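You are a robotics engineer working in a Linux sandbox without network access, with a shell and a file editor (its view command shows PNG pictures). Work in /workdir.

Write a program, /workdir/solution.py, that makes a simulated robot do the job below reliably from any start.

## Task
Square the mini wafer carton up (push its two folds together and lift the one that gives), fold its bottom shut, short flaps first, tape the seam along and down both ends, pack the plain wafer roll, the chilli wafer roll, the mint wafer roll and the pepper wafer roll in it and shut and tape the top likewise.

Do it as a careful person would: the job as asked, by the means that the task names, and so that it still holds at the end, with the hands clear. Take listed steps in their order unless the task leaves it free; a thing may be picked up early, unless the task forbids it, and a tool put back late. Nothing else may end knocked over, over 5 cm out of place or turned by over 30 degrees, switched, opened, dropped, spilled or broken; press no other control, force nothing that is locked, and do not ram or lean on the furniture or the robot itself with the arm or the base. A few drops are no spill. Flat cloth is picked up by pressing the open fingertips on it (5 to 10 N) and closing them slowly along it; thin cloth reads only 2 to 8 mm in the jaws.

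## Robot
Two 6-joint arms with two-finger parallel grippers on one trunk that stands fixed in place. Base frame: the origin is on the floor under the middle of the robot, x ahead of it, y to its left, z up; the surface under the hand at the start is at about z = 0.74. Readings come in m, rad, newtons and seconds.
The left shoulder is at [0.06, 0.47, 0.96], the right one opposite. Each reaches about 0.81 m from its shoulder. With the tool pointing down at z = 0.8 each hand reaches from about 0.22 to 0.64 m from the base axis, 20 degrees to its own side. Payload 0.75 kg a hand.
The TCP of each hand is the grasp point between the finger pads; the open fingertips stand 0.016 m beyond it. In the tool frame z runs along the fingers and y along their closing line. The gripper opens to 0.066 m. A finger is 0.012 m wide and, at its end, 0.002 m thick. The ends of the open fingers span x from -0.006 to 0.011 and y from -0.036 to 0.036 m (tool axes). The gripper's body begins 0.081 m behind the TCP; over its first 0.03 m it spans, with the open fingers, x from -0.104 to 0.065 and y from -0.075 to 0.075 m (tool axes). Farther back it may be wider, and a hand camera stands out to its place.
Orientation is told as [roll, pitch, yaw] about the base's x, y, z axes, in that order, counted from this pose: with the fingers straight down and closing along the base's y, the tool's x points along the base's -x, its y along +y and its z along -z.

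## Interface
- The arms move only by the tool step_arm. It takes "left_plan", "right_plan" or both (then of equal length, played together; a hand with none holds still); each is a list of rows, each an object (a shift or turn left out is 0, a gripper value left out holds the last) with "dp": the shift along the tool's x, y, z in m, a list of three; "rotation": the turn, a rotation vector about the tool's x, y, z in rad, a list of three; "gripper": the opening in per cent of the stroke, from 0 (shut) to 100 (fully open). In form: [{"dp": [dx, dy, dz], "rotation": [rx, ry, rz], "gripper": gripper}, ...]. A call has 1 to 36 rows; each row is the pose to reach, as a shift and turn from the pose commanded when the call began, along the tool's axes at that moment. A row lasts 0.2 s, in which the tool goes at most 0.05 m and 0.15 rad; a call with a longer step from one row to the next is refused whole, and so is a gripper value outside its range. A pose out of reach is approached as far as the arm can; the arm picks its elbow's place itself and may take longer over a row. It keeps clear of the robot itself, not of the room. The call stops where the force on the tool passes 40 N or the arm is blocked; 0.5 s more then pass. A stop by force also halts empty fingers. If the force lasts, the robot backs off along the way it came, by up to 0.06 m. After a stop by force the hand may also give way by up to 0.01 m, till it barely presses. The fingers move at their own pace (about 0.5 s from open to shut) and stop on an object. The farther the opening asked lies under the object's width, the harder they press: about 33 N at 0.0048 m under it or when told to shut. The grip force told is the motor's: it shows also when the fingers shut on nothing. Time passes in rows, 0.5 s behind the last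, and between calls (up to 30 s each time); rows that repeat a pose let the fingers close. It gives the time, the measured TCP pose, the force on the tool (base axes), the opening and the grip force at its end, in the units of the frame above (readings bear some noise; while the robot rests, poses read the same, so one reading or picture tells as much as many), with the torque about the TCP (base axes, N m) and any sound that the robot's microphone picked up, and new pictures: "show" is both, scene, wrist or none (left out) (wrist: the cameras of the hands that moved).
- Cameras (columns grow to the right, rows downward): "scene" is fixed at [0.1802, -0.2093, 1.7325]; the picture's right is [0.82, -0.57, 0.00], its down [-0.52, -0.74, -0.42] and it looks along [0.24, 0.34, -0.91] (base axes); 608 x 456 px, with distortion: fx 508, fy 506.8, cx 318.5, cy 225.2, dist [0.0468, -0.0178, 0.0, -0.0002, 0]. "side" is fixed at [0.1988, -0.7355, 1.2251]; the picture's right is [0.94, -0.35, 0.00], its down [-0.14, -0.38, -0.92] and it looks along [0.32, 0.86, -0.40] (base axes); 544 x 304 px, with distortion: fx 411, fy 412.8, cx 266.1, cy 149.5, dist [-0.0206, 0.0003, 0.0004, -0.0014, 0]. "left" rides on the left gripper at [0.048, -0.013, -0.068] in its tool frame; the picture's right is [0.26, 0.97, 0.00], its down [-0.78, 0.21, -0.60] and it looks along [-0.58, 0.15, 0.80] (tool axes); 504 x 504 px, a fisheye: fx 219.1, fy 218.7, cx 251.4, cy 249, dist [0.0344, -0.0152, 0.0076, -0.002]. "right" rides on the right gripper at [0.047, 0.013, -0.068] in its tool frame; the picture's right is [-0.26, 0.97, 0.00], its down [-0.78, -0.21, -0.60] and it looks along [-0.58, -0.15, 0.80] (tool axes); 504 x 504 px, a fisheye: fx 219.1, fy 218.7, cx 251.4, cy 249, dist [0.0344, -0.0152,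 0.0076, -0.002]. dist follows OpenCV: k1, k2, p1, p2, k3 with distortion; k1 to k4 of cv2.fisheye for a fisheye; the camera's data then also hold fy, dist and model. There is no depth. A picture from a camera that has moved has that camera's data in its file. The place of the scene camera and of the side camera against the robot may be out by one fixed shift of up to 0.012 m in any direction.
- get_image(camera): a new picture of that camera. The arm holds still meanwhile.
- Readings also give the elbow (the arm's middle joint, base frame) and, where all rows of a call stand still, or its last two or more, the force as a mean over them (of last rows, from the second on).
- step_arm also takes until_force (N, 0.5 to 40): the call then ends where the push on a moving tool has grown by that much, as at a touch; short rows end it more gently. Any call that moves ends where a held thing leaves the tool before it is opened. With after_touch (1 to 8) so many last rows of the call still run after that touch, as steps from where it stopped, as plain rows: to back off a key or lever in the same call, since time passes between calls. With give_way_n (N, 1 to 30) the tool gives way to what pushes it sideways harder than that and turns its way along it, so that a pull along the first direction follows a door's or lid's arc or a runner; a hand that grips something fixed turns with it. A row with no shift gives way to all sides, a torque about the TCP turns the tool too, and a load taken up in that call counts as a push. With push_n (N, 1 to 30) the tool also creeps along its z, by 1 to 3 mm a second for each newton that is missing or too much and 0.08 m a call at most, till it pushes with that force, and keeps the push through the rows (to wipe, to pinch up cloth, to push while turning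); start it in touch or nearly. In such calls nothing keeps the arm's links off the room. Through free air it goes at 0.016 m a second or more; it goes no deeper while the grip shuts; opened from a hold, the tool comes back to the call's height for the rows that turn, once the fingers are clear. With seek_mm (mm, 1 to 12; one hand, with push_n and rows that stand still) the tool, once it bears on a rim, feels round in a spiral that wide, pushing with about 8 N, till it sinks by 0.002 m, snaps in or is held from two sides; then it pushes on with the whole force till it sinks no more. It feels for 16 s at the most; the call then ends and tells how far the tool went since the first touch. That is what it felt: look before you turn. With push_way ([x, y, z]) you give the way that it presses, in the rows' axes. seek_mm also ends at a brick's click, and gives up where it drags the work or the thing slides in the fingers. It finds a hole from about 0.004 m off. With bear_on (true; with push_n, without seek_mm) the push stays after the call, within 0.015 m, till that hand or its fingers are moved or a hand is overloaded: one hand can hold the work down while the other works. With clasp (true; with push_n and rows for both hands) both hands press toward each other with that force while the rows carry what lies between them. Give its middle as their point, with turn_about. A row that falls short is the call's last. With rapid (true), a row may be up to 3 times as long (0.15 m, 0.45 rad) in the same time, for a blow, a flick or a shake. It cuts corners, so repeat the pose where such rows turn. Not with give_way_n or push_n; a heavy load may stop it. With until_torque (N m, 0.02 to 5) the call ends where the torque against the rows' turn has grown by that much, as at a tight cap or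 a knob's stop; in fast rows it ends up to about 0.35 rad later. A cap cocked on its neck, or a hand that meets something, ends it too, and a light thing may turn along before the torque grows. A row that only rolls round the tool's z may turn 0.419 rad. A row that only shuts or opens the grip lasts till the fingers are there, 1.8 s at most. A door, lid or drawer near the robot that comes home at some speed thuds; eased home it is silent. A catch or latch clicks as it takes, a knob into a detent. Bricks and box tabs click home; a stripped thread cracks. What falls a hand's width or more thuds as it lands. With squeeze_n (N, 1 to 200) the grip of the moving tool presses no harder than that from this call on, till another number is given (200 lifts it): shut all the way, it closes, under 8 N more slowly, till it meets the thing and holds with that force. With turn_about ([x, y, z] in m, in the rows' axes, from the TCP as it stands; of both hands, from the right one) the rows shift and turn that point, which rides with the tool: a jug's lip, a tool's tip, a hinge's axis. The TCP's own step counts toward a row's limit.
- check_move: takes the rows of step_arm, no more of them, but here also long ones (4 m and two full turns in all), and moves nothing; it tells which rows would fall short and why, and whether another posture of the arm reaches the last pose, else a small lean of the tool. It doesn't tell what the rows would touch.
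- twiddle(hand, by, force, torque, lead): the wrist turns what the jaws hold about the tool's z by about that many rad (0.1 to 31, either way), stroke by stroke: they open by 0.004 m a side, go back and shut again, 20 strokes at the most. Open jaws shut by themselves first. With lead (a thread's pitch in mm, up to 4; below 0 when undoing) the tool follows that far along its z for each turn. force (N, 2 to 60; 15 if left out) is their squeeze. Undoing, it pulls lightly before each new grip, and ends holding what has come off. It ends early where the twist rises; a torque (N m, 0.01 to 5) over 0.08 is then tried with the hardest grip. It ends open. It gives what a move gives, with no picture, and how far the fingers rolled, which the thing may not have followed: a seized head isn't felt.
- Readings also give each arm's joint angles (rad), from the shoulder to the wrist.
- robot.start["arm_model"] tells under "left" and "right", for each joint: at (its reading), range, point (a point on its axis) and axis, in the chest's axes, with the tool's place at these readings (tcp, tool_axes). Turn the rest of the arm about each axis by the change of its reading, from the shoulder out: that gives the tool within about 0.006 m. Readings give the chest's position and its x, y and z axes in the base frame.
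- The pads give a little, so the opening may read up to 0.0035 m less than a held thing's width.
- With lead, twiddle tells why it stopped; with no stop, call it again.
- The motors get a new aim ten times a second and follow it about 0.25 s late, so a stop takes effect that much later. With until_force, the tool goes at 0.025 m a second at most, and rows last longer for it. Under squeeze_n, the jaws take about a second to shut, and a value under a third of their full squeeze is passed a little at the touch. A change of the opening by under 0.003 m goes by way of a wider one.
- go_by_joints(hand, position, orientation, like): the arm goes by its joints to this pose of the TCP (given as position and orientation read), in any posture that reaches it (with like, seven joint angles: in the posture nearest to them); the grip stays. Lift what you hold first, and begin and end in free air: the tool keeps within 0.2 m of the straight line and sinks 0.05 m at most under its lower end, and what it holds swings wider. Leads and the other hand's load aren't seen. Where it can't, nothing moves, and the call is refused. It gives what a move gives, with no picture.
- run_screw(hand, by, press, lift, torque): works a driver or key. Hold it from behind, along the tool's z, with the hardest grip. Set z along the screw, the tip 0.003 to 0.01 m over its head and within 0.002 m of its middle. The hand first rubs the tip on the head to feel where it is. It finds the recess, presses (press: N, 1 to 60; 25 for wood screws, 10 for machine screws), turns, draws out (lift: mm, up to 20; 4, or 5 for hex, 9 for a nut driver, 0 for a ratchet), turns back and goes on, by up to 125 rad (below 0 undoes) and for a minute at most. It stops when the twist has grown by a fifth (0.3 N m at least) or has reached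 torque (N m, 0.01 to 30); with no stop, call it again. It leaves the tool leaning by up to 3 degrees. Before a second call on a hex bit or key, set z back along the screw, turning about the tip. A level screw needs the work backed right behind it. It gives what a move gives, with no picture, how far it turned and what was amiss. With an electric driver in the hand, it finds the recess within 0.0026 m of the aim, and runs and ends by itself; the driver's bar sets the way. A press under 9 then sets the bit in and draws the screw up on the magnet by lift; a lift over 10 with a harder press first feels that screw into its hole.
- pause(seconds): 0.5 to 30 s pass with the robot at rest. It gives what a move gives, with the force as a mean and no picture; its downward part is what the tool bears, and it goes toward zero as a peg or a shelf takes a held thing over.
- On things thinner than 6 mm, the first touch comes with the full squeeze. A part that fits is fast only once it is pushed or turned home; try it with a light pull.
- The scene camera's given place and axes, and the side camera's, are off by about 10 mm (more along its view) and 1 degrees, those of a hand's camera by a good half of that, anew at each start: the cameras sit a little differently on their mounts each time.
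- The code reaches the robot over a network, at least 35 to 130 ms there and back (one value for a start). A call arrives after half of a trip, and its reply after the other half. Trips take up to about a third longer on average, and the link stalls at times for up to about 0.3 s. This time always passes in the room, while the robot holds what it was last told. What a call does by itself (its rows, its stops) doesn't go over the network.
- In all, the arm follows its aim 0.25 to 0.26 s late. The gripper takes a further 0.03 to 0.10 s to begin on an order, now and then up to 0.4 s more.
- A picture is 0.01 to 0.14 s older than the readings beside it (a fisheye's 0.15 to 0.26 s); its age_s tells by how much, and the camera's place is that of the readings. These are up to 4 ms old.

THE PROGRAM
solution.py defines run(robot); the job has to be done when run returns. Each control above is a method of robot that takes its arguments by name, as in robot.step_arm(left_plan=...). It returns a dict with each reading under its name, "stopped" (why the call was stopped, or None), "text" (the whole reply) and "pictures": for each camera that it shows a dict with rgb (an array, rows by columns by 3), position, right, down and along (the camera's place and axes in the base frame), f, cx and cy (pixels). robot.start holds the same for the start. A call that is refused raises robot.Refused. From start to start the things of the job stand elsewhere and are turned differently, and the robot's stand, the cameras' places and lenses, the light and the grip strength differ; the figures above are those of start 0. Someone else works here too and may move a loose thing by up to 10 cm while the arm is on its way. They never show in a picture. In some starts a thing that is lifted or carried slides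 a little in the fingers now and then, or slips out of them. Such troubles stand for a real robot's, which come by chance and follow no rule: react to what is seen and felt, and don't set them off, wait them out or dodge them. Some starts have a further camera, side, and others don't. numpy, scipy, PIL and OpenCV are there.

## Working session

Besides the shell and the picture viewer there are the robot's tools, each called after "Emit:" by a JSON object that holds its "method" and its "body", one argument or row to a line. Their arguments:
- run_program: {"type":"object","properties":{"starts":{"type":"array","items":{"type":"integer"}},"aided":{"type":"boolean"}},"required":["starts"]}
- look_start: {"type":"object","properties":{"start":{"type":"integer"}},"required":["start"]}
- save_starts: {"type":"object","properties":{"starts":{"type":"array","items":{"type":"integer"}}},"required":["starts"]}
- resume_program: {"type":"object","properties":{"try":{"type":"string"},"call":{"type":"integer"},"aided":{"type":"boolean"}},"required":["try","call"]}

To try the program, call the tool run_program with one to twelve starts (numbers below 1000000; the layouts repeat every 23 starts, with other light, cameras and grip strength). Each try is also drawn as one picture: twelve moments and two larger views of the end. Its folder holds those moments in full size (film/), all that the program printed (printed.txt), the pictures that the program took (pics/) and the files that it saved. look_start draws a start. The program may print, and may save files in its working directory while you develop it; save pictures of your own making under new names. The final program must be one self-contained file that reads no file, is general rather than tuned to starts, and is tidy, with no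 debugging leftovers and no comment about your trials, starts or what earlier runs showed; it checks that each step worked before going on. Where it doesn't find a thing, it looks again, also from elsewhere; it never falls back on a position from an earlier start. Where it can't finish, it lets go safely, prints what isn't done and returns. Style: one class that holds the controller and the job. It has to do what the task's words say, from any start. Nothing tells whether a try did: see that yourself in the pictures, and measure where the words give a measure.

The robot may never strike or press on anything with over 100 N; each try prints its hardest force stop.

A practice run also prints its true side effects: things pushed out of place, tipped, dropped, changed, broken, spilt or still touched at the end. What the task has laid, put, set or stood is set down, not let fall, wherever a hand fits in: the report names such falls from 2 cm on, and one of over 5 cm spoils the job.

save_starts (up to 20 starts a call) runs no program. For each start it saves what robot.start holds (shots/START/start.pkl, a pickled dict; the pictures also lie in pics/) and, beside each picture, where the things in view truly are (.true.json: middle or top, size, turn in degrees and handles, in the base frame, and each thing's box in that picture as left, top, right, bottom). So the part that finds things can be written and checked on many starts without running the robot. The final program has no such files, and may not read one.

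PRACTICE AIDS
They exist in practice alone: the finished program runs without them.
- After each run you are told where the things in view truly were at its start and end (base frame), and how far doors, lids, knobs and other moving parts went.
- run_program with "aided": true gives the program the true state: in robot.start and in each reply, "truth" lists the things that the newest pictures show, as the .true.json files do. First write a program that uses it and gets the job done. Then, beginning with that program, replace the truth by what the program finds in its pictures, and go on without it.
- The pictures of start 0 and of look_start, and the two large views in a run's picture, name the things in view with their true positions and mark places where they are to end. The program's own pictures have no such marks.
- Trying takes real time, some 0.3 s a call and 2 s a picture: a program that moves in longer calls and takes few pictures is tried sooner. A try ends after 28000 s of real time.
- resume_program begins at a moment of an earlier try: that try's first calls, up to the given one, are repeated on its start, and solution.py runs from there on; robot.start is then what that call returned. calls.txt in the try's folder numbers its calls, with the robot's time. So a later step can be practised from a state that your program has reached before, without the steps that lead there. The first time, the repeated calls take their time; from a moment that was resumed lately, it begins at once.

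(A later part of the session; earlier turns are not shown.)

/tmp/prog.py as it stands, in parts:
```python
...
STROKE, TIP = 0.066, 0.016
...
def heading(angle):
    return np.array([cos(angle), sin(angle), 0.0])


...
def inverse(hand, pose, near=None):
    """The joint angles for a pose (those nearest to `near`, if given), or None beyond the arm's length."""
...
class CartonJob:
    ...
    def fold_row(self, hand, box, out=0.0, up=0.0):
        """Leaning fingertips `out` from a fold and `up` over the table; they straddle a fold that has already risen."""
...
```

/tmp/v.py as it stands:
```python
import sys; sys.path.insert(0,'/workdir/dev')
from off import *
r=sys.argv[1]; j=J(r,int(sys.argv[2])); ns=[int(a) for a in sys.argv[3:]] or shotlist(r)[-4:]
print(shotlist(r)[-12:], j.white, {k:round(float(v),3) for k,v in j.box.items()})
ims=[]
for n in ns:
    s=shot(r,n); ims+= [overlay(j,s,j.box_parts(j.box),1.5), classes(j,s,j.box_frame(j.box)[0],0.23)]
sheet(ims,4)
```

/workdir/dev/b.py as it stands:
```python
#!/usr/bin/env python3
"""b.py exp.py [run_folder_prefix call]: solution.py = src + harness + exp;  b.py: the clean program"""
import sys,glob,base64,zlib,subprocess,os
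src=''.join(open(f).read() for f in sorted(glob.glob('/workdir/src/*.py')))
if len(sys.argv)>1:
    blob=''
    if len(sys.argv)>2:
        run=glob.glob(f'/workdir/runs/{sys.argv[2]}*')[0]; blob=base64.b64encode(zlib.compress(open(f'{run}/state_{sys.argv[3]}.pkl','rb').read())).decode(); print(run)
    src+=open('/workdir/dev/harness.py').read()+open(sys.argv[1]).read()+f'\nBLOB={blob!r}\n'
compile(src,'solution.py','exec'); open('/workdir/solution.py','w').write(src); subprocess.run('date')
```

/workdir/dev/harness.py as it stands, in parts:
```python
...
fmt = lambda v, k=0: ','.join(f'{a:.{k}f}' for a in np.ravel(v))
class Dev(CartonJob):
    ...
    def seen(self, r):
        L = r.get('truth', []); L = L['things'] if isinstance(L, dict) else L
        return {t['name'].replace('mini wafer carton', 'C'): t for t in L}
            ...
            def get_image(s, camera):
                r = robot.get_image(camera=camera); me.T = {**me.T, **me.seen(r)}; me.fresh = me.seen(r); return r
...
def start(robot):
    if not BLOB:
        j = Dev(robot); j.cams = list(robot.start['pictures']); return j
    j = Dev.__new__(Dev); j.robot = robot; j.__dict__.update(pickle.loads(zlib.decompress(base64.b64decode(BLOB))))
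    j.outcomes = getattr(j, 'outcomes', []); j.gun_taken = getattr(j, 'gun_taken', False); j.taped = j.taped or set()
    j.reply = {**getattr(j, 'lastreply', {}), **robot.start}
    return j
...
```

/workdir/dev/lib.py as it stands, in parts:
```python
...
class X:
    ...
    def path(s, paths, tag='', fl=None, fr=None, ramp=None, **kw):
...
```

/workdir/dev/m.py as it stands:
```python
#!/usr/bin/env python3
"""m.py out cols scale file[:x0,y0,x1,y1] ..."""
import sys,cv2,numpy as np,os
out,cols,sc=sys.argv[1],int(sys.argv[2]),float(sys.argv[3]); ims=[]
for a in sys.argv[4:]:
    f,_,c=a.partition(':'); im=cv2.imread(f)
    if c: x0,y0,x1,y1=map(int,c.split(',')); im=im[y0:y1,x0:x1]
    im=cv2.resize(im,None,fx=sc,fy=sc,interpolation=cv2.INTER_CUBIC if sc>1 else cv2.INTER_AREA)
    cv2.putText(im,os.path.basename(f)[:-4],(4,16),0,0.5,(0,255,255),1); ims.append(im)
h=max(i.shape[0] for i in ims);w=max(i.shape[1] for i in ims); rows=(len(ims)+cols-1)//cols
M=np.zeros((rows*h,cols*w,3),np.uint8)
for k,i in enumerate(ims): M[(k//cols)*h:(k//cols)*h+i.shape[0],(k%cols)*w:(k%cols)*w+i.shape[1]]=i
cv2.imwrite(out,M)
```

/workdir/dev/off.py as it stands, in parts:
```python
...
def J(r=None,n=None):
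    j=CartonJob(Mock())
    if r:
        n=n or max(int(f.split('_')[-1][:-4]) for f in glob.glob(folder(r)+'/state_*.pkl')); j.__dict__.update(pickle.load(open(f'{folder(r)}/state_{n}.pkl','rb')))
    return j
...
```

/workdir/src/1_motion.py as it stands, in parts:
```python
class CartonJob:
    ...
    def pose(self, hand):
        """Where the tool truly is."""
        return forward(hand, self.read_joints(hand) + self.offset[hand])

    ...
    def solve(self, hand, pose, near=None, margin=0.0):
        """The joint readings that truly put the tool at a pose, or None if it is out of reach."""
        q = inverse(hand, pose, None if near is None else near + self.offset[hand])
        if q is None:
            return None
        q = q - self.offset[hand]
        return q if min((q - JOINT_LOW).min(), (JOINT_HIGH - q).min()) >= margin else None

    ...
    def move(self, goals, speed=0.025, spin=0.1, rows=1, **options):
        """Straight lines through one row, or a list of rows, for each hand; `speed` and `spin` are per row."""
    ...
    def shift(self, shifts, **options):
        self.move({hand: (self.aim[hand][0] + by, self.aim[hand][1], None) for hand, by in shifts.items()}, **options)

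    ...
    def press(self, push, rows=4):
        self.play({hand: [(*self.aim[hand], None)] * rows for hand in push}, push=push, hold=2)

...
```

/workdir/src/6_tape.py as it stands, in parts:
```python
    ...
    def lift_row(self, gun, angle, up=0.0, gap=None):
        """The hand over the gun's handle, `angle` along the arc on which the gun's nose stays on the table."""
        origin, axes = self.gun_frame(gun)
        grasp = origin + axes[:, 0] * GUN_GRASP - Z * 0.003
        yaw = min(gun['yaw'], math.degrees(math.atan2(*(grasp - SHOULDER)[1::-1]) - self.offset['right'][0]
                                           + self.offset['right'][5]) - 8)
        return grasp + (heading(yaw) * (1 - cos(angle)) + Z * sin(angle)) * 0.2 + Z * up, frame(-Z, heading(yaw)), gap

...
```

```bash
cd /workdir && cat runs/088_start3/notes.txt | cut -c1-150 | head -22; awk -F'[# ]' '($2>=52 && $2<=64) || ($2>=69 && $2<=120)' runs/088_start3/moves.txt | grep -v travel | cut -c1-150; grep -n "^58\|^ *58" runs/088_start3/calls.txt | cut -c1-300
```

```text
#38 box 476,-18 yaw 85 roll 0 sh 2 fl 0,0,0,0 fit 0.99 || wall 2 bot 0/0/0/-0 top 0/0/0/-0 c=475,-17,746
== find the things #38 t=96
#41 approach 0.002 1.000
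#48 box 343,-92 yaw 97 roll 0 sh 2 fl 0,0,0,0 fit 0.97,0.17 || wall 2 bot ?/0/0/0 top 0/?/0/-0 c=342,-91,746 yaw -83 tilt 0
#51 approach 0.000 0.966
#69 box 357,-81 yaw 101 roll 0 sh 2 fl 0,0,0,0 fit 0.24,0.99,0.99 || wall 2 bot ?/0/0/-0 top ?/0/0/0 c=357,-78,746 yaw -79 tilt 0
#72 approach 0.000 0.975
#79 box 341,-95 yaw 96 roll 0 sh 2 fl 0,0,0,0 fit 0.99,0.99 || wall 2 bot ?/0/0/0 top ?/0/0/0 c=340,-94,746 yaw -84 tilt 0
#82 approach 0.001 0.923
#100 box 348,-44 yaw 99 roll 0 sh 4 fl 0,0,0,0 fit 0.23,0.97,0.95 || wall 3 bot 0/0/-0/0 top -0/0/1/0 c=349,-43,748
#103 approach 0.003 0.984
#110 box 339,-96 yaw 95 roll 0 sh 4 fl 0,0,0,0 fit 0.91,0.91 || wall 2 bot ?/0/-0/0 top ?/0/0/0 c=338,-96,746 yaw -85 tilt 0
#113 approach 0.003 0.785
#131 box 335,-32 yaw 95 roll 0 sh 88 fl 0,0,0,0 fit 0.73,0.74,0.15 || wall 87 bot 0/0/-0/0 top ?/0/0/0 c=334,-30,816 yaw -85 tilt 0
#134 approach 0.002 0.841
#144 box 369,-49 yaw 90 roll 90 sh 87 fl 0,0,0,0 fit 0.73,0.22 || wall 87 bot 0/0/-0/0 top ?/0/0/0 c=368,-48,854 yaw -90 tilt 90
== square the carton up #144 t=268
#147 approach 0.001 0.858
#153 box 371,-51 yaw 89 roll 90 sh 89 fl 0,0,56,56 fit 0.87,0.73,0.73,0.62 || wall 88 bot 0/0/58/58 top ?/0/0/0 c=370,-50,854 yaw -91 tilt 90
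== fold the short bottom flaps #153 t=283
#156 approach 0.002 0.859
#167 box 371,-51 yaw 89 roll 90 sh 88 fl 90,30,87,87 fit 0.72,0.70,0.71,0.33 || wall 88 bot 90/32/90/90 top 2/-1/?/0 c=370,-50,854 yaw -91 tilt 90
#52 square_up |l 319,113,759 e=-1,3,-2 F=0,-1,2 g=3/0 |r 366,-294,760 e=-1,0,-1 F=0,0,2 g=2/0 
#53 square_up |l 316,114,742 e=-3,4,-0 F=-6,10,18 g=4/2 |r 367,-295,745 e=0,-1,-1 F=-1,-1,2 g=2/0 
#54 square_up |r 366,-275,746 e=2,1,0 F=-3,-2,2 g=2/0 
#55 square_up |l 317,114,742 e=-3,4,-1 F=-9,18,14 g=2/0 |r 366,-272,746 e=1,4,0 F=-1,-12,1 g=0/0 
#56 square_up |r 366,-272,744 e=1,5,3 F=-1,-16,6 g=0/0 
#57 square_up |r 366,-269,778 e=2,4,3 F=1,-13,-2 g=0/0 
#58 square_up |r 394,-253,872 e=0,0,0 F=3,-4,2 g=17/0  STOP stopped in row 15 (right hand): the arm was blocked (hand on something
#59 retreat |l 318,120,787 e=1,-3,7 F=2,-2,-2 g=3/0 
#60 retreat |l 317,124,981 e=0,1,7 F=0,-0,-2 g=3/0 
#61 retreat |r 393,-257,915 e=-1,3,4 F=0,1,-3 g=18/0 
#62 retreat |r 391,-260,980 e=-2,-0,6 F=-0,0,-2 g=18/0 
#73 slide_flat |l 332,46,751 e=-1,-2,2 F=-2,3,8 g=0/24 |r 380,-209,751 e=-1,-0,2 F=-2,-4,16 g=0/26 
#74 slide_flat |l 331,45,750 e=-2,-2,1 F=1,-3,12 g=0/24 |r 380,-209,752 e=-1,-0,3 F=-2,-3,23 g=0/25 
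#75 slide_flat |l 328,32,750 e=4,3,1 F=-1,7,12 g=0/24 |r 350,-227,753 e=3,2,4 F=5,3,4 g=0/26 
#76 slide_flat |l 323,29,829 e=-1,-1,-0 F=1,-0,-2 g=0/24 |r 348,-228,831 e=1,2,2 F=0,0,-3 g=0/26 
#83 square_up |l 320,110,762 e=1,2,0 F=0,-1,3 g=4/0 |r 363,-298,761 e=1,-1,-0 F=0,-0,1 g=3/0 
#84 square_up |l 318,113,742 e=-1,5,-0 F=-6,8,15 g=4/1 |r 364,-297,745 e=2,-0,-0 F=0,0,2 g=3/0 
#85 square_up |r 361,-279,746 e=1,0,0 F=-3,-2,1 g=3/0 
#86 square_up |l 319,112,742 e=-0,4,-1 F=-8,17,14 g=2/0 |r 363,-275,747 e=3,4,1 F=-1,-13,1 g=2/0 
#87 square_up |r 363,-274,745 e=3,5,3 F=-0,-18,6 g=1/0 
#88 square_up |r 363,-272,779 e=3,3,3 F=2,-13,-2 g=2/0 
#89 square_up |r 389,-256,872 e=0,0,0 F=2,-5,3 g=18/0  STOP stopped in row 14 (right hand): the arm was blocked (hand on something
#90 retreat |l 320,125,780 e=2,3,-0 F=2,3,-5 g=2/0 
#91 retreat |l 321,123,982 e=2,2,8 F=0,0,-2 g=4/0 heard: thud
#92 retreat |r 387,-260,917 e=-2,3,6 F=-1,-0,-3 g=19/0 
#93 retreat |r 385,-261,978 e=-3,1,4 F=1,-0,-3 g=19/0 
#104 slide_flat |l 327,84,752 e=-1,-1,3 F=-1,2,7 g=0/27 |r 368,-172,752 e=-1,0,3 F=-1,-3,12 g=0/26 
#105 slide_flat |l 327,84,750 e=-1,-0,1 F=-0,1,15 g=0/26 |r 368,-172,752 e=-0,1,3 F=-1,-2,22 g=0/26 
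#106 slide_flat |l 327,33,750 e=3,3,1 F=-1,9,13 g=0/26 |r 348,-226,752 e=2,3,3 F=3,5,6 g=0/26 
#107 slide_flat |l 325,30,829 e=1,1,-0 F=-0,-1,-2 g=0/26 |r 348,-230,829 e=1,-0,0 F=-1,1,-3 g=0/26 
#114 square_up |l 323,108,761 e=1,2,-0 F=0,-0,2 g=2/0 |r 355,-299,762 e=0,0,0 F=2,-0,2 g=3/0 
#115 square_up |l 320,110,742 e=-2,4,-1 F=-5,9,14 g=3/2 |r 352,-299,745 e=-2,-0,-1 F=-2,-1,2 g=3/0 
#116 square_up |r 355,-280,745 e=1,1,-0 F=-2,-1,2 g=3/0 
#117 square_up |l 321,111,742 e=-1,4,-0 F=-8,18,13 g=1/0 |r 356,-277,747 e=2,4,1 F=-1,-12,1 g=2/0 
#118 square_up |r 356,-276,744 e=2,5,3 F=-0,-15,4 g=1/0 
#119 square_up |r 354,-273,779 e=1,5,3 F=-1,-10,-2 g=2/0 
#120 square_up |r 345,-187,878 e=-1,2,0 F=-3,-12,5 g=17/0 
58:58 127.2 s step_arm
```

View /workdir/runs/088_start3/film.png

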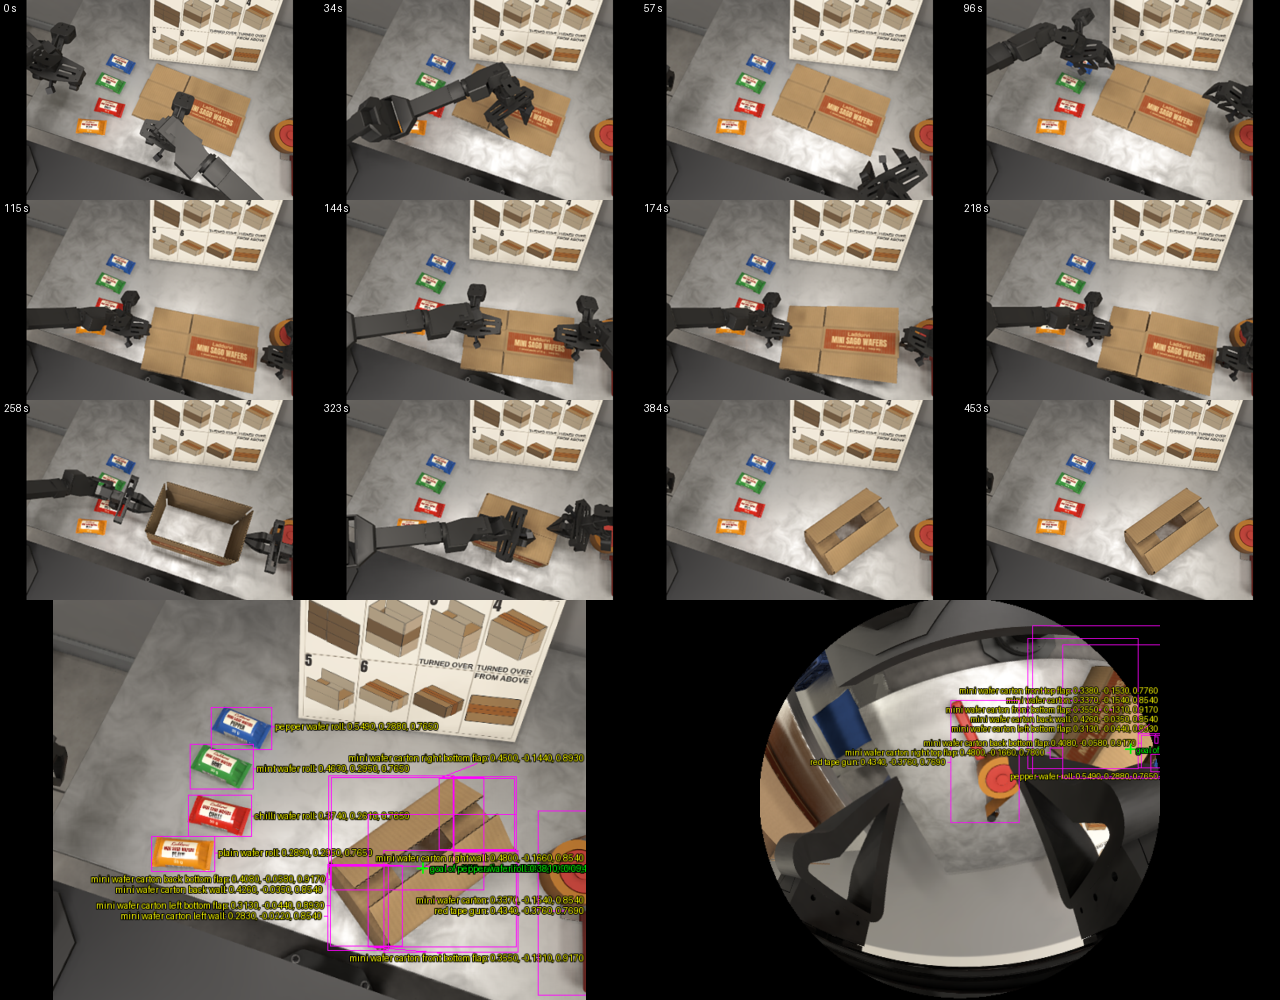

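```bash
cd /workdir && cat > dev/x.py <<'E'
def run(robot):
    j=start(robot); box=j.box; along=heading(box['yaw'])
    def wall():
        T=j.seen(robot.get_image(camera='scene')); j.n+=1
        return next(T[k]['now'] for k in ('C left wall','C right wall') if k in T), T['C back wall']['centre'][2]
    def st(h): p,R=j.pose(h); return fmt((p+R[:,2]*TIP)*1000,1)+' F'+fmt(j.reply[h+'_wrist_force'])
    try:
        for up,down,force in ((0.004,0.004,14),(0.004,0,14),(0.006,0,14),(0.008,0,14),(0.010,0,14),(0.002,0,14),(0.004,0.004,20),(0.006,0,20),(0.006,0.003,14)):
            j.move({'right': j.fold_row('right', box, 0.008, up)}, speed=0.005, push={'right':0*Z}, rise=1)
            j.move({'right': j.fold_row('right', box, -0.01, up)}, speed=0.004)
            j.press({'left': -along * 4 - Z * 2, 'right': along * force}); a=st('right')
            if down: j.shift({'right': -Z * down}, speed=0.002, hold=2)
            b=st('right')
            j.shift({'right': Z * 0.016}, speed=0.004,hold=2)
            print(up,down,force,a,'|',b,'|',st('right'),'| L',st('left'),wall())
            j.shift({'right': -Z * 0.012}, speed=0.004,push={'right':along*3})
    except RuntimeError as e: print('FAILED',e)
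E
python dev/b.py dev/x.py 088_start3 53
```

```text
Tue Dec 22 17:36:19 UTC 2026
/workdir/runs/088_start3
```

Emit:
{"method": "resume_program", "body": {
  "try": "088_start3",
  "call": 53,
  "aided": true
}}

```text
start 3: the program ran to its end; ended at 194 s after 57 calls; force stops 0; side effects: mixed case is still touched; mixed case right is still touched; mixed case back is still touched; picture: runs/089_start3/film.png
truly, at the start (base frame, m): mini wafer carton middle [0.481, 0.055, 0.742], turned -95.0 degrees; plain wafer roll middle [0.289, 0.295, 0.765], turned -76.0 degrees; mini wafer carton inside top [0.447, 0.059, 0.816], turned -95.0 degrees; chilli wafer roll middle [0.374, 0.261, 0.765], turned -87.0 degrees; mint wafer roll middle [0.463, 0.295, 0.765], turned -96.0 degrees; pepper wafer roll middle [0.549, 0.288, 0.765], turned -95.0 degrees; mini wafer carton back bottom flap middle [0.391, -0.082, 0.751], turned to 0.0 degrees (shut 90.0, open 0.0); mini wafer carton front bottom flap middle [0.404, 0.062, 0.742], turned to 0.0 degrees (shut 90.0, open 0.0); mini wafer carton left bottom flap middle [0.412, 0.109, 0.748], turned to 0.0 degrees (shut 90.0, open 0.0); mini wafer carton right bottom flap middle [0.391, -0.13, 0.744], turned to -0.0 degrees (shut 90.0, open 0.0); mini wafer carton back wall middle [0.468, -0.089, 0.751], turned to 178.0 degrees (shut 90.0, open 0.0); mini wafer carton left wall middle [0.485, 0.103, 0.748], turned to 2.0 degrees (shut 90.0, open 0.0); mini wafer carton right wall middle [0.464, -0.136, 0.744], turned to 2.0 degrees (shut 90.0, open 0.0); mini wafer carton back top flap middle [0.545, -0.096, 0.751], turned to 0.0 degrees (shut 90.0, open 0.0); mini wafer carton front top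 flap middle [0.558, 0.049, 0.742], turned to 0.0 degrees (shut 90.0, open 0.0); mini wafer carton left top flap middle [0.559, 0.096, 0.748], turned to 0.0 degrees (shut 90.0, open 0.0)
truly, at the end (base frame, m): mini wafer carton middle [0.335, -0.01, 0.742], turned -83.0 degrees; plain wafer roll middle [0.289, 0.295, 0.765], turned -76.0 degrees; mini wafer carton inside top [0.301, -0.015, 0.817], turned -83.0 degrees; chilli wafer roll middle [0.374, 0.261, 0.765], turned -87.0 degrees; mint wafer roll middle [0.463, 0.295, 0.765], turned -96.0 degrees; pepper wafer roll middle [0.549, 0.288, 0.765], turned -95.0 degrees; mini wafer carton left wall middle [0.33, 0.037, 0.75], turned to 2.9 degrees (shut 90.0, open 0.0); mini wafer carton right wall middle [0.359, -0.202, 0.745], turned to 2.9 degrees (shut 90.0, open 0.0); mini wafer carton left bottom flap middle [0.257, 0.028, 0.75], turned to 0.0 degrees (shut 90.0, open 0.0); mini wafer carton left top flap middle [0.403, 0.046, 0.75], turned to 0.0 degrees (shut 90.0, open 0.0); mini wafer carton right top flap middle [0.432, -0.192, 0.745], turned to -0.0 degrees (shut 90.0, open 0.0); mini wafer carton right bottom flap middle [0.285, -0.21, 0.745], turned to 0.0 degrees (shut 90.0, open 0.0); red tape gun middle [0.434, -0.376, 0.769], turned 10.0 degrees; mini wafer carton back wall middle [0.353, -0.154, 0.753], turned to 177.1 degrees (shut 90.0, open 0.0); mini wafer carton front bottom flap middle [0.258, -0.02, 0.742], turned to 0.1 degrees (shut 90.0, open 0.0); mini wafer carton back top flap middle [0.43, -0.145, 0.753], turned to 0.0 degrees (shut 90.0, open 0.0)
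truly, parts that move: mini wafer carton back bottom flap turns from 90 (shut) to 0 (open) degrees: 0 at the start, 0 to 0 on the way, 0 at the end; mini wafer carton front bottom flap turns from 90 (shut) to 0 (open) degrees: 0 at the start, 0 to 0.1 on the way, 0.1 at the end; mini wafer carton left bottom flap turns from 90 (shut) to 0 (open) degrees: 0 at the start, 0 to 0 on the way, 0 at the end; mini wafer carton right bottom flap turns from 90 (shut) to 0 (open) degrees: -0 at the start, -0 to -0 on the way, 0 at the end; mini wafer carton back wall turns from 90 (shut) to 0 (open) degrees: 178 at the start, 170.2 to 178 on the way, 177.1 at the end; mini wafer carton left wall turns from 90 (shut) to 0 (open) degrees: 2 at the start, 2 to 9.9 on the way, 2.9 at the end; mini wafer carton right wall turns from 90 (shut) to 0 (open) degrees: 2 at the start, 2 to 9.8 on the way, 2.9 at the end; mini wafer carton back top flap turns from 90 (shut) to 0 (open) degrees: 0 at the start, 0 to 0 on the way, 0 at the end
0.004 0.004 14 366.6,-271.1,746.8 F-1,-12,1 | 365.8,-270.9,744.7 F-2,-16,8 | 365.0,-270.8,759.4 F4,-10,-3 | L 316.5,114.3,741.7 F-11,21,20 (2.0, 0.761)
0.004 0 14 367.3,-274.4,745.9 F-1,-15,1 | 367.3,-274.4,745.9 F-1,-15,1 | 368.0,-273.7,764.0 F3,-12,-3 | L 319.9,110.7,741.4 F-5,11,12 (2.0, 0.763)
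0.006 0 14 367.2,-274.9,748.5 F-1,-17,3 | 367.2,-274.9,748.5 F-1,-17,3 | 366.0,-273.4,766.3 F3,-11,-2 | L 320.8,110.7,741.6 F-4,8,10 (9.1, 0.769)
0.008 0 14 367.4,-275.1,749.7 F-1,-15,2 | 367.4,-275.1,749.7 F-1,-15,2 | 367.7,-272.7,768.4 F2,-13,-2 | L 320.5,111.0,740.7 F-4,9,11 (9.4, 0.769)
0.01 0 14 366.1,-271.5,752.5 F-1,-12,1 | 366.1,-271.5,752.5 F-1,-12,1 | 365.9,-270.1,770.5 F1,-10,-2 | L 320.8,109.6,741.3 F-2,7,9 (9.2, 0.769)
0.002 0 14 367.8,-275.2,743.5 F0,-16,2 | 367.8,-275.2,743.5 F0,-16,2 | 368.3,-273.8,761.6 F3,-14,-3 | L 321.1,110.4,741.2 F-4,9,10 (2.0, 0.763)
0.004 0.004 20 365.8,-273.5,746.3 F0,-22,1 | 366.2,-273.2,745.0 F0,-25,8 | 365.9,-272.4,759.8 F3,-19,-2 | L 321.2,111.6,740.7 F-4,12,12 (2.0, 0.761)
0.006 0 20 364.4,-273.5,747.6 F-0,-20,0 | 364.4,-273.5,747.6 F-0,-20,0 | 366.9,-271.6,766.8 F4,-18,-1 | L 321.2,111.6,740.7 F-3,11,12 (9.9, 0.77)
0.006 0.003 14 367.3,-274.7,747.9 F1,-16,1 | 367.3,-274.5,746.6 F-2,-19,7 | 367.2,-273.1,763.7 F5,-13,-2 | L 320.5,111.0,740.7 F-4,9,11 (8.4, 0.767)
```

```bash
cd /workdir; tail -n 12 runs/088_start0/notes.txt | cut -c1-170; awk -F'[# ]' '($2>=192)' runs/088_start0/moves.txt | grep -v "travel\|retreat" | cut -c1-150; echo; sed -n 10,22p runs/088_start5/notes.txt | cut -c1-170;  awk -F'[# ]' '($2>=92 && $2<=125)' runs/088_start5/moves.txt | grep -v "travel\|retreat" | cut -c1-150; echo; sed -n 10,18p runs/088_start6/notes.txt | cut -c1-170;  awk -F'[# ]' '($2>=92 && $2<=106)' runs/088_start6/moves.txt | grep -v "travel\|retreat" | cut -c1-150
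```

```text
#171 box 382,-94 yaw 143 roll 90 sh 90 fl 90,90,90,90 fit 0.74,0.73 || wall 90 bot 90/90/90/90 top ?/-0/?/-0 c=388,-94,854 yaw -37 tilt 90
#174 approach 0.001 0.720
#180 box 382,-38 yaw 91 roll 90 sh 90 fl 90,90,90,90 fit 0.71,0.13 || wall 90 bot 90/90/90/90 top ?/?/0/-0 c=388,-38,854 yaw -89 tilt 90
#183 bare []
== tape the bottom #183 t=426
#186 approach 0.002 0.767
#196 box 371,15 yaw 90 roll 90 sh 90 fl 90,90,90,90 fit 0.61,0.77 || wall 90 bot ?/?/90/90 top 1/-0/0/-0 c=376,14,782 yaw -90 tilt 90
#199 approach 0.001 0.640
#209 box 361,14 yaw 90 roll 90 sh 90 fl 90,90,90,90 fit 0.76,0.76 || wall 90 bot 90/90/90/90 top ?/-0/1/1 c=332,14,816 yaw -90 tilt 0
#212 approach 0.002 0.508
#222 box 369,15 yaw 90 roll 90 sh 91 fl 90,90,90,90 fit 0.64,0.76 || wall 90 bot 90/90/90/90 top 1/?/1/1 c=412,15,816 yaw -90 tilt 180
== turn the carton over #222 t=519
#192 unclasp |l 365,165,802 e=-1,0,-2 F=2,-2,-2 g=0/25 |r 366,-136,804 e=-0,-1,-0 F=2,2,-3 g=0/25 
#193 unclasp |l 367,205,894 e=1,0,-0 F=-1,-1,-2 g=0/24 |r 366,-175,892 e=0,-1,-1 F=3,2,-2 g=0/25 
#200 clasp |l 371,140,834 e=1,-0,-0 F=-2,1,2 g=0/26 |r 372,-110,833 e=1,-0,-1 F=-3,-1,2 g=0/24 
#201 clasp |l 371,137,835 e=1,-3,1 F=-2,8,1 g=0/26 |r 372,-107,834 e=1,3,-0 F=-2,-9,1 g=0/24 
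#202 carry |l 367,136,899 e=-3,-4,-1 F=3,4,-3 g=0/25 |r 368,-106,900 e=-2,3,0 F=3,-5,-4 g=0/24 
#203 carry |l 369,138,902 e=-2,-2,2 F=1,7,-2 g=0/26 |r 369,-108,902 e=-2,2,2 F=2,-6,-2 g=0/24 
#204 carry |l 376,137,815 e=9,-2,16 F=-3,18,9 g=0/26 |r 375,-109,815 e=9,1,16 F=-4,-20,11 g=0/25 
#205 unclasp |l 366,165,802 e=0,1,-2 F=3,-1,-2 g=0/25 |r 366,-135,803 e=0,-1,-1 F=3,2,-3 g=0/25 
#206 unclasp |l 367,204,894 e=1,-0,0 F=0,-1,-3 g=0/26 |r 367,-176,893 e=1,-2,-1 F=3,1,-2 g=0/24 
#213 clasp |l 362,138,835 e=1,-1,1 F=-2,2,2 g=0/23 |r 363,-110,833 e=1,0,-1 F=-2,-1,2 g=0/24 
#214 clasp |l 363,138,835 e=2,-1,1 F=-1,13,1 g=0/23 |r 364,-109,833 e=2,1,-1 F=-2,-14,2 g=0/23 
#215 carry |l 359,138,898 e=-2,-1,-2 F=1,7,-3 g=0/23 |r 360,-109,899 e=-2,1,-1 F=3,-5,-3 g=0/24 
#216 carry |l 360,138,901 e=-2,-1,1 F=2,6,-3 g=0/22 |r 359,-109,901 e=-2,1,1 F=1,-7,-2 g=0/24 
#217 carry |l 368,139,800 e=2,-1,1 F=0,12,0 g=0/23 |r 369,-109,800 e=3,1,2 F=1,-12,-0 g=0/23 
#218 unclasp |l 365,165,803 e=-1,0,-0 F=1,-2,-3 g=0/23 |r 366,-135,803 e=-0,-0,-1 F=2,1,-3 g=0/23 
#219 unclasp |l 367,205,894 e=1,0,1 F=1,-1,-2 g=0/23 |r 366,-175,892 e=-0,0,-1 F=3,2,-2 g=0/23 

#85 approach 0.000 0.837
#91 box 371,-46 yaw 89 roll 90 sh 87 fl 0,0,56,56 fit 0.77,0.67,0.59,0.52 || wall 88 bot 0/0/56/57 top ?/?/0/-0 c=368,-44,854 yaw -90 tilt 90
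== fold the short bottom flaps #91 t=190
#94 approach 0.001 0.647
#105 box 364,-45 yaw 89 roll 90 sh 87 fl 90,57,87,87 fit 0.90,0.89,0.84,0.34 || wall 88 bot 59/57/89/89 top 6/-3/?/-0 c=362,-41,854 yaw -91 tilt 90
#113 box 351,-45 yaw 80 roll 90 sh 89 fl 35,81,87,87 fit 0.69,0.70,0.68,0.66 || wall 90 bot 32/32/85/85 top ?/-1/0/-0 c=349,-42,854 yaw -100 tilt 90
#116 approach 0.003 0.583
#127 box 347,-48 yaw 80 roll 90 sh 87 fl 46,86,87,87 fit 0.79,0.82,0.81,0.93 || wall 87 bot 90/33/90/90 top 2/-0/?/-0 c=345,-46,854 yaw -99 tilt 90
#136 box 349,-45 yaw 81 roll 90 sh 87 fl 52,57,87,87 fit 0.74,0.73,0.73,0.74 || wall 87 bot 52/33/89/88 top 1/?/0/-0 c=347,-42,854 yaw -99 tilt 90
== fold the long bottom flaps #136 t=302
#139 approach 0.000 0.819
#145 box 382,-94 yaw 146 roll 90 sh 88 fl 52,34,87,87 fit 0.83,0.15 || wall 88 bot 52/33/89/88 top 1/-0/?/-0 c=380,-92,854 yaw -33 tilt 90
#149 gun 0.000 0.880
#95 shut_flaps |l 343,42,885 e=-1,-1,4 F=1,-1,5 g=0/21 |r 434,-127,896 e=1,1,3 F=-0,-0,8 g=66/0 
#96 shut_flaps |l 342,42,882 e=-2,-1,1 F=-0,0,21 g=0/21 |r 434,-128,895 e=1,0,1 F=5,3,19 g=64/0 
#97 shut_flaps |r 409,-127,905 e=4,-2,3 F=4,2,21 g=29/0 
#98 shut_flaps |l 342,103,970 e=-2,0,-0 F=2,-2,-1 g=0/21 
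#99 shut_flaps |l 270,-105,952 e=-1,1,-3 F=0,-0,1 g=0/21 
#100 shut_flaps |l 339,-106,952 e=7,1,8 F=-6,4,3 g=0/21 
#101 shut_flaps |l 370,-100,921 e=17,7,22 F=0,8,34 g=0/21 
#102 shut_flaps |r 423,-124,913 e=2,-0,4 F=-4,-3,6 g=62/0 
#103 shut_flaps |r 420,-184,1026 e=-1,-0,-1 F=-1,0,-2 g=62/0 
#107 shut_flaps |r 422,-136,950 e=-1,-1,-3 F=1,0,2 g=0/21 
#108 shut_flaps |r 394,-134,920 e=12,-1,21 F=8,-6,35 g=0/21 
#110 shut_flaps |l 355,-106,999 e=4,1,1 F=0,1,-2 g=0/21 |r 382,-134,1000 e=0,-0,1 F=-0,0,-2 g=0/21 
#117 shut_flaps |l 337,45,883 e=-1,-1,2 F=-0,1,6 g=0/20 |r 398,-135,897 e=0,2,3 F=0,-1,7 g=66/0 
#118 shut_flaps |l 337,44,883 e=-2,-2,2 F=2,-1,22 g=0/20 |r 398,-135,896 e=0,1,2 F=2,0,22 g=65/0 
#119 shut_flaps |r 371,-129,905 e=1,-0,3 F=3,1,22 g=28/0 
#120 shut_flaps |l 348,105,970 e=-1,-0,-0 F=-1,-1,-3 g=0/20 
#121 shut_flaps |l 240,-88,953 e=-1,1,-2 F=1,-1,2 g=0/20 
#122 shut_flaps |l 313,-98,948 e=12,2,4 F=-4,3,2 g=0/20 
#123 shut_flaps |l 326,-101,915 e=5,4,17 F=-5,10,26 g=0/20 
#124 shut_flaps |r 392,-132,914 e=4,-3,6 F=-4,-8,9 g=62/0 
#125 shut_flaps |r 378,-189,1026 e=1,-1,-1 F=-0,0,-2 g=62/0 

#85 approach 0.001 0.586
#91 box 371,-50 yaw 89 roll 90 sh 89 fl 0,0,56,56 fit 0.80,0.67,0.66,0.54 || wall 89 bot 0/0/58/58 top ?/0/0/-0 c=372,-50,854 yaw -91 tilt 90
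== fold the short bottom flaps #91 t=196
#94 approach 0.001 0.777
#105 box 374,-50 yaw 87 roll 90 sh 88 fl 20,95,87,87 fit 0.67,0.75,0.67,0.38 || wall 88 bot 90/34/90/90 top 1/-0/?/-0 c=375,-50,854 yaw -93 tilt 90
#114 box 378,-42 yaw 87 roll 90 sh 87 fl 52,87,87,87 fit 0.71,0.71,0.63,0.70 || wall 88 bot 51/33/88/87 top ?/0/0/-0 c=378,-42,854 yaw -92 tilt 90
== fold the long bottom flaps #114 t=245
#117 approach 0.002 0.762
#123 box 382,-95 yaw 144 roll 90 sh 89 fl 47,32,87,87 fit 0.69,0.16,0.70,0.12 || wall 89 bot 50/33/88/86 top 1/0/?/-0 c=384,-96,854 yaw -36 tilt 90
#95 shut_flaps |l 343,36,886 e=-1,-2,5 F=-0,2,7 g=0/15 |r 431,-133,900 e=-1,-0,6 F=-2,-4,11 g=65/0 
#96 shut_flaps |l 344,36,886 e=1,-1,5 F=1,-0,22 g=0/15 |r 432,-134,899 e=0,-1,5 F=1,-3,22 g=64/0 
#97 shut_flaps |r 406,-131,907 e=2,-1,6 F=4,1,24 g=29/0 
#98 shut_flaps |l 345,99,969 e=0,2,-1 F=3,-3,-1 g=0/15 
#99 shut_flaps |l 270,-112,952 e=-0,0,-3 F=0,-1,2 g=0/15 
#100 shut_flaps |l 336,-112,951 e=6,1,7 F=-7,3,3 g=0/15 
#101 shut_flaps |l 353,-112,916 e=3,1,18 F=-5,7,26 g=0/15 
#102 shut_flaps |r 425,-129,917 e=4,-1,8 F=-3,-4,7 g=61/0 
#103 shut_flaps |r 419,-189,1025 e=0,-1,-2 F=0,1,-2 g=62/0 
```

```bash
cd /workdir && python /tmp/v.py 088_start6 114 113 114 105 && cp /tmp/a.png /tmp/a1.png && python /tmp/v.py 088_start0 196 195 196 && cp /tmp/a.png /tmp/a2.png && python dev/m.py /tmp/a.png 1 0.8 /tmp/a1.png /tmp/a2.png
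```

```text
[91, 93, 94, 105, 113, 114, 116, 117, 122, 123, 125, 127] {'left': array([0.0621, 0.0465]), 'right': array([0.0509, 0.0418])} {'x': 0.378, 'y': -0.042, 'z': 0.854, 'yaw': 87.463, 'roll': 90.0, 'shear': 87.014, 'lower': 0.0, 'near': 51.641, 'far': 86.786, 'left': 87.0, 'right': 87.0}
[185, 186, 195, 196, 198, 199, 208, 209, 211, 212, 221, 222] {'left': array([0.071 , 0.0591]), 'right': array([0.0541, 0.0484])} {'x': 0.371, 'y': 0.015, 'z': 0.854, 'yaw': 90.273, 'roll': 90.0, 'shear': 90.137, 'lower': 0.0, 'near': 90.0, 'far': 90.0, 'left': 90.0, 'right': 90.0}
```

View /tmp/a.png

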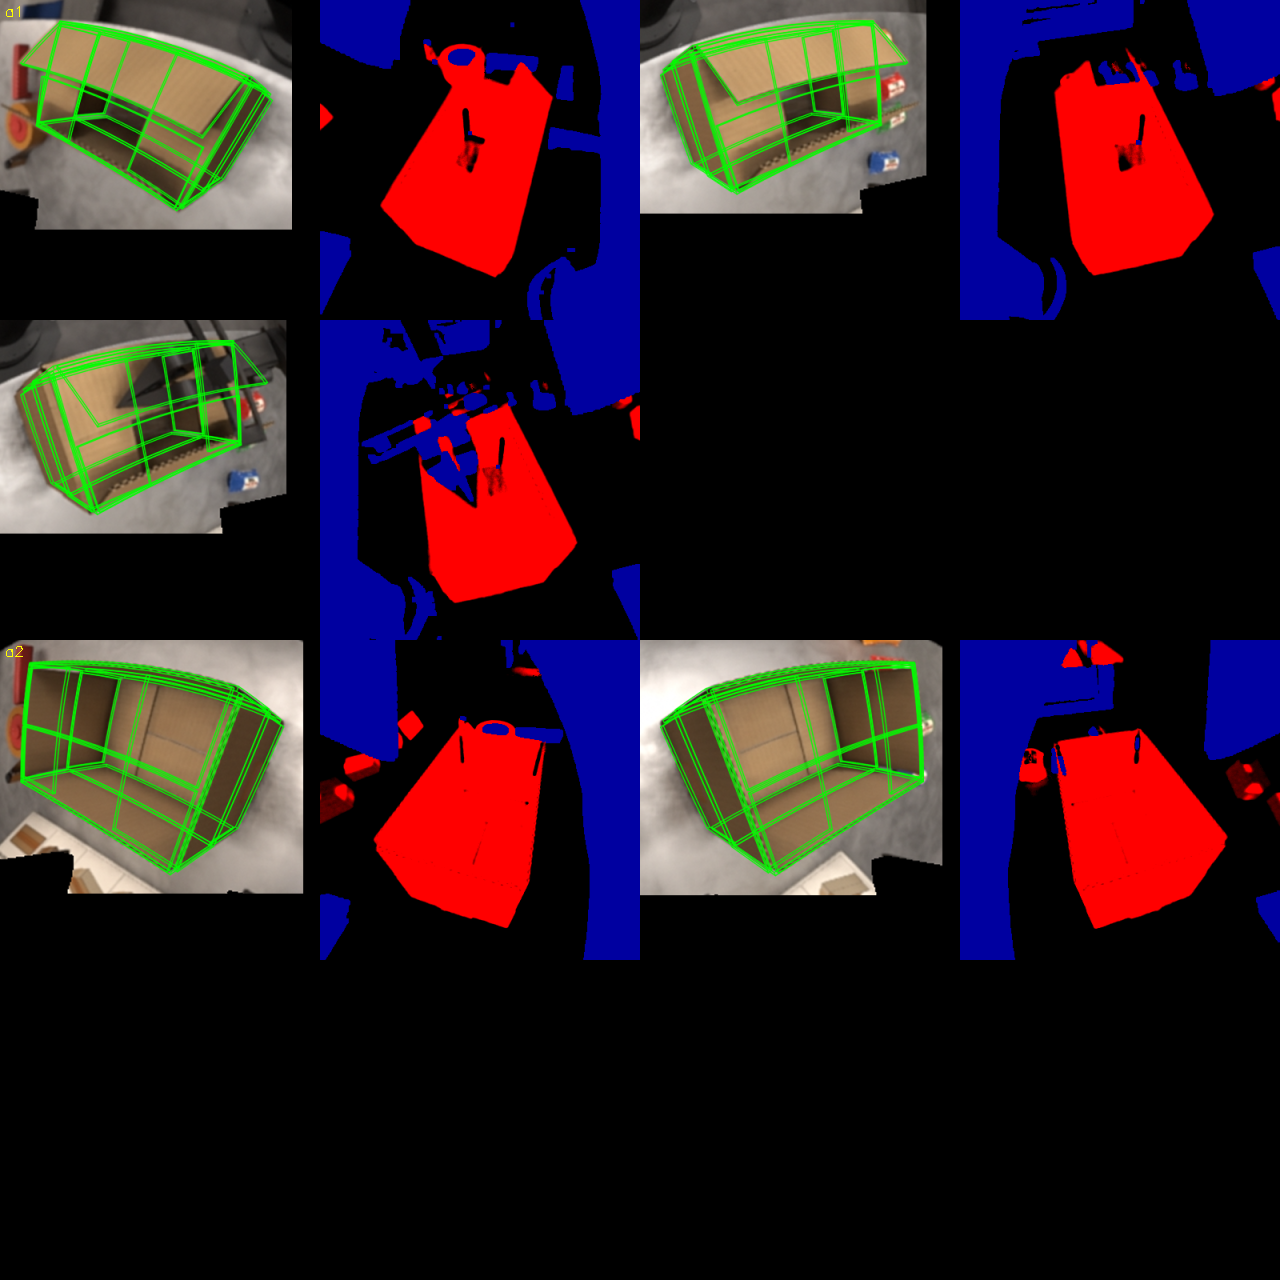

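```bash
cd /workdir && cat > /tmp/t.py <<'E'
import sys; sys.path.insert(0,'/workdir/dev')
from off import *
for r in ('088_start3','088_start6','088_start0'):
    j=J(r); g=j.gun_place; print(r,{k:round(float(v),3) for k,v in g.items()}, fmt(j.offset['right'],3))
    for a,up in ((0,0.12),(0,0),(30,0),(50,0),(50,0.04),(50,0.08)):
        row=j.lift_row(g,a,up); q=inverse('right',row)
        print(a,up,fmt(row[0],3),None if q is None else fmt(q-j.offset['right'],2), j.solve('right',row) is not None)
E
python /tmp/t.py; grep -n "take_gun\|return_gun" runs/088_start6/moves.txt | cut -c1-120; grep -n "hold_seam" runs/088_start5/moves.txt | cut -c1-150; sed -n 22,60p runs/088_start5/notes.txt | cut -c1-150
```

```text
088_start3 {'x': 0.351, 'y': -0.415, 'z': 0.769, 'yaw': 10.723, 'pitch': 0.0, 'roll': 0.0} 0.004,-0.003,0.003,-0.014,0.000,0.046
0 0.12 0.390,-0.408,0.886 0.18,0.09,2.07,0.01,0.98,-3.09 False
0 0 0.390,-0.408,0.766 0.18,0.39,2.16,0.01,0.59,-3.09 False
30 0 0.417,-0.405,0.866 0.18,0.21,1.99,0.01,0.94,-3.10 False
50 0 0.461,-0.401,0.919 0.17,0.25,1.73,0.01,1.17,-3.11 False
50 0.04 0.461,-0.401,0.959 0.17,0.20,1.65,0.01,1.29,-3.11 False
50 0.08 0.461,-0.401,0.999 0.17,0.18,1.55,0.01,1.42,-3.11 False
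088_start6 {'x': 0.402, 'y': -0.415, 'z': 0.769, 'yaw': 10.489, 'pitch': 0.0, 'roll': 0.0} 0.001,-0.006,0.001,0.001,0.006,0.018
0 0.12 0.442,-0.407,0.886 0.16,0.24,1.87,-0.00,1.03,-3.04 True
0 0 0.442,-0.407,0.766 0.16,0.50,1.95,-0.00,0.69,-3.04 True
30 0 0.468,-0.406,0.866 0.15,0.35,1.78,-0.00,1.02,-3.04 True
50 0 0.513,-0.404,0.919 0.14,0.41,1.48,-0.00,1.25,-3.06 False
50 0.04 0.513,-0.404,0.959 0.14,0.37,1.40,-0.00,1.37,-3.06 False
50 0.08 0.513,-0.404,0.999 0.14,0.35,1.30,-0.00,1.49,-3.06 False
088_start0 {'x': 0.295, 'y': -0.36, 'z': 0.769, 'yaw': 10.582, 'pitch': 0.0, 'roll': 0.0} -0.001,0.006,-0.007,0.003,0.038,-0.011
0 0.12 0.334,-0.353,0.886 0.40,-0.02,2.22,-0.00,0.91,-2.91 True
0 0 0.334,-0.353,0.766 0.40,0.31,2.32,-0.00,0.48,-2.91 True
30 0 0.361,-0.348,0.866 0.39,0.09,2.15,-0.00,0.86,-2.93 True
50 0 0.405,-0.340,0.919 0.36,0.12,1.90,-0.00,1.08,-2.95 True
50 0.04 0.405,-0.340,0.959 0.36,0.07,1.82,-0.00,1.21,-2.95 True
50 0.08 0.405,-0.340,0.999 0.36,0.04,1.73,-0.00,1.34,-2.95 True
80:#128 take_gun |r 440,-402,810 e=-0,-0,0 F=1,0,2 g=66/0 
81:#129 take_gun |r 439,-402,750 e=-1,-0,-0 F=0,-0,2 g=66/0 
82:#130 take_gun |r 438,-401,748 e=-2,0,-2 F=-0,0,3 g=23/18 
83:#130 take_gun |r 438,-401,748 e=-2,0,-2 F=-0,0,3 g=23/18 
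104:#160 hold_seam |l 346,-74,944 e=-3,-2,4 F=-3,-1,5 g=59/0 
105:#161 hold_seam |l 339,-77,910 e=-10,-5,11 F=-5,2,25 g=38/13 
106:#162 hold_seam |l 337,-78,908 e=-12,-6,9 F=-4,1,27 g=38/15 
164:#242 hold_seam |l 350,-74,951 e=-0,-1,11 F=-1,1,15 g=57/0 
165:#243 hold_seam |l 347,-78,936 e=0,0,0 F=-2,2,-2 g=28/0  STOP stopped in row 8 (left hand): the force on the tool passed its limit a
187:#273 hold_seam |l 346,-80,944 e=-3,-2,4 F=-0,-1,5 g=59/0 
188:#274 hold_seam |l 338,-86,910 e=-11,-7,11 F=-5,-0,29 g=38/16 
189:#275 hold_seam |l 338,-85,909 e=-11,-7,10 F=-3,-1,29 g=39/16 
266:#379 hold_seam |l 348,-75,938 e=-3,-2,-2 F=-1,-1,2 g=59/0 
267:#380 hold_seam |l 340,-80,909 e=-10,-6,10 F=-5,1,28 g=39/15 
268:#381 hold_seam |l 341,-79,909 e=-9,-5,10 F=-2,0,27 g=39/15 
326:#461 hold_seam |l 346,-72,943 e=-4,-2,3 F=-0,-1,5 g=59/0 
327:#462 hold_seam |l 339,-78,910 e=-11,-7,11 F=-6,2,28 g=40/17 
328:#463 hold_seam |l 340,-77,910 e=-10,-6,11 F=-4,-0,29 g=40/27 
#149 gun 0.000 0.880
#156 held 0.796 0.131 0.031 0.151 -50.898 0.659 179.291
#159 approach 0.002 0.546
#163 held 0.825 0.132 0.032 0.151 -50.655 0.575 179.138
#172 held 0.772 0.133 0.031 0.151 -50.665 0.701 179.078
#189 rips 16 0.017 [0, 0, 0, 0, 0, 0, 0, 0, 0, 0, 0] 0 snap 0 (0.2286, 0.05, 25)
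#200 box 318,-73 yaw 139 roll 90 sh 89 fl 38,26,87,87 fit 0.44,0.80 || wall 89 bot 37/25/86/85 top ?/-1/?/-0 c=316,-71,854 yaw -40 tilt 90
#203 approach 0.002 0.741
#209 box 384,-36 yaw 92 roll 90 sh 89 fl 39,26,87,87 fit 0.81,0.19 || wall 89 bot 38/25/86/85 top ?/-1/0/-0 c=382,-34,854 yaw -88 tilt 90
#212 bare [[3.0, -108.0, 0.0], [2.0, -81.0, 0.0], [2.0, -54.0, 0.0], [-2.0, 54.0, 0.0], [-2.0, 81.0, 0.0], [-3.0, 108.0, 0.0], [-4.0, 124.0, -18.0], [
#215 bare [[3.0, -108.0, 0.0], [2.0, -81.0, 0.0], [2.0, -54.0, 0.0], [-2.0, 54.0, 0.0], [-2.0, 81.0, 0.0], [-3.0, 108.0, 0.0], [-4.0, 124.0, -18.0], [
#218 bare [[3.0, -108.0, 0.0], [2.0, -81.0, 0.0], [2.0, -54.0, 0.0], [-2.0, 81.0, 0.0], [-3.0, 108.0, 0.0], [-4.0, 124.0, -18.0], [-4.0, 124.0, -48.0]
#221 approach 0.001 0.826
#227 box 383,-96 yaw 145 roll 90 sh 90 fl 39,26,87,87 fit 0.81,0.17 || wall 89 bot 38/25/86/85 top 1/-1/?/-0 c=380,-94,854 yaw -35 tilt 90
#231 gun 0.001 0.878
#238 held 0.792 0.132 0.031 0.150 -50.673 0.748 179.116
#241 approach 0.001 0.799
#258 box 381,-101 yaw 145 roll 90 sh 89 fl 44,32,87,87 fit 0.84 || wall 89 bot 44/30/87/86 top 2/-1/?/-0 c=379,-99,854 yaw -35 tilt 90
#262 gun 0.001 0.869
#269 held 0.791 0.132 0.030 0.151 -50.708 0.480 179.448
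#272 approach 0.001 0.807
#276 held 0.847 0.133 0.032 0.150 -50.453 0.690 179.038
#285 held 0.766 0.134 0.031 0.150 -50.450 1.086 178.697
#302 rips 16 0.017 [0, 0, 0, 0, 0, 0, 0, 0, 0, 0, 0] 0 snap 0 (0.2286, 0.05, 25)
#313 box 337,-95 yaw 140 roll 90 sh 90 fl 47,25,87,87 fit 0.50,0.72 || wall 89 bot 49/25/90/86 top 1/1/?/-0 c=335,-93,854 yaw -39 tilt 90
#316 approach 0.002 0.745
#322 box 380,-36 yaw 92 roll 90 sh 88 fl 50,26,87,87 fit 0.76,0.17 || wall 89 bot 49/25/89/86 top ?/1/-0/-0 c=378,-33,854 yaw -88 tilt 90
#325 bare [[4.0, -108.0, 0.0], [3.0, -81.0, 0.0], [2.0, -54.0, 0.0], [-3.0, 81.0, 0.0], [-4.0, 108.0, 0.0], [-5.0, 124.0, -18.0], [-5.0, 124.0, -48.0]
#328 bare [[4.0, -108.0, 0.0], [3.0, -81.0, 0.0], [2.0, -54.0, 0.0], [-3.0, 81.0, 0.0], [-4.0, 108.0, 0.0], [-5.0, 124.0, -18.0], [-5.0, 124.0, -48.0]
#331 bare [[4.0, -108.0, 0.0], [3.0, -81.0, 0.0], [2.0, -54.0, 0.0], [-3.0, 81.0, 0.0], [-4.0, 108.0, 0.0], [-5.0, 124.0, -18.0], [-5.0, 124.0, -48.0]
#334 approach 0.001 0.857
#340 box 383,-95 yaw 145 roll 90 sh 89 fl 48,26,87,87 fit 0.72,0.18 || wall 89 bot 49/25/89/86 top 1/1/?/-0 c=382,-92,854 yaw -34 tilt 90
#344 gun 0.000 0.865
#351 held 0.827 0.102 0.030 0.183 -58.767 0.423 179.225
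#364 box 383,-96 yaw 145 roll 90 sh 89 fl 48,26,87,87 fit 0.72 || wall 89 bot 49/25/89/86 top 1/1/-0/-0 c=382,-92,854 yaw -34 tilt 90
#368 gun 0.001 0.866
#375 held 0.791 0.134 0.030 0.152 -50.538 0.421 179.513
#378 approach 0.003 0.590
#382 held 0.840 0.135 0.032 0.151 -50.139 0.759 179.056
```

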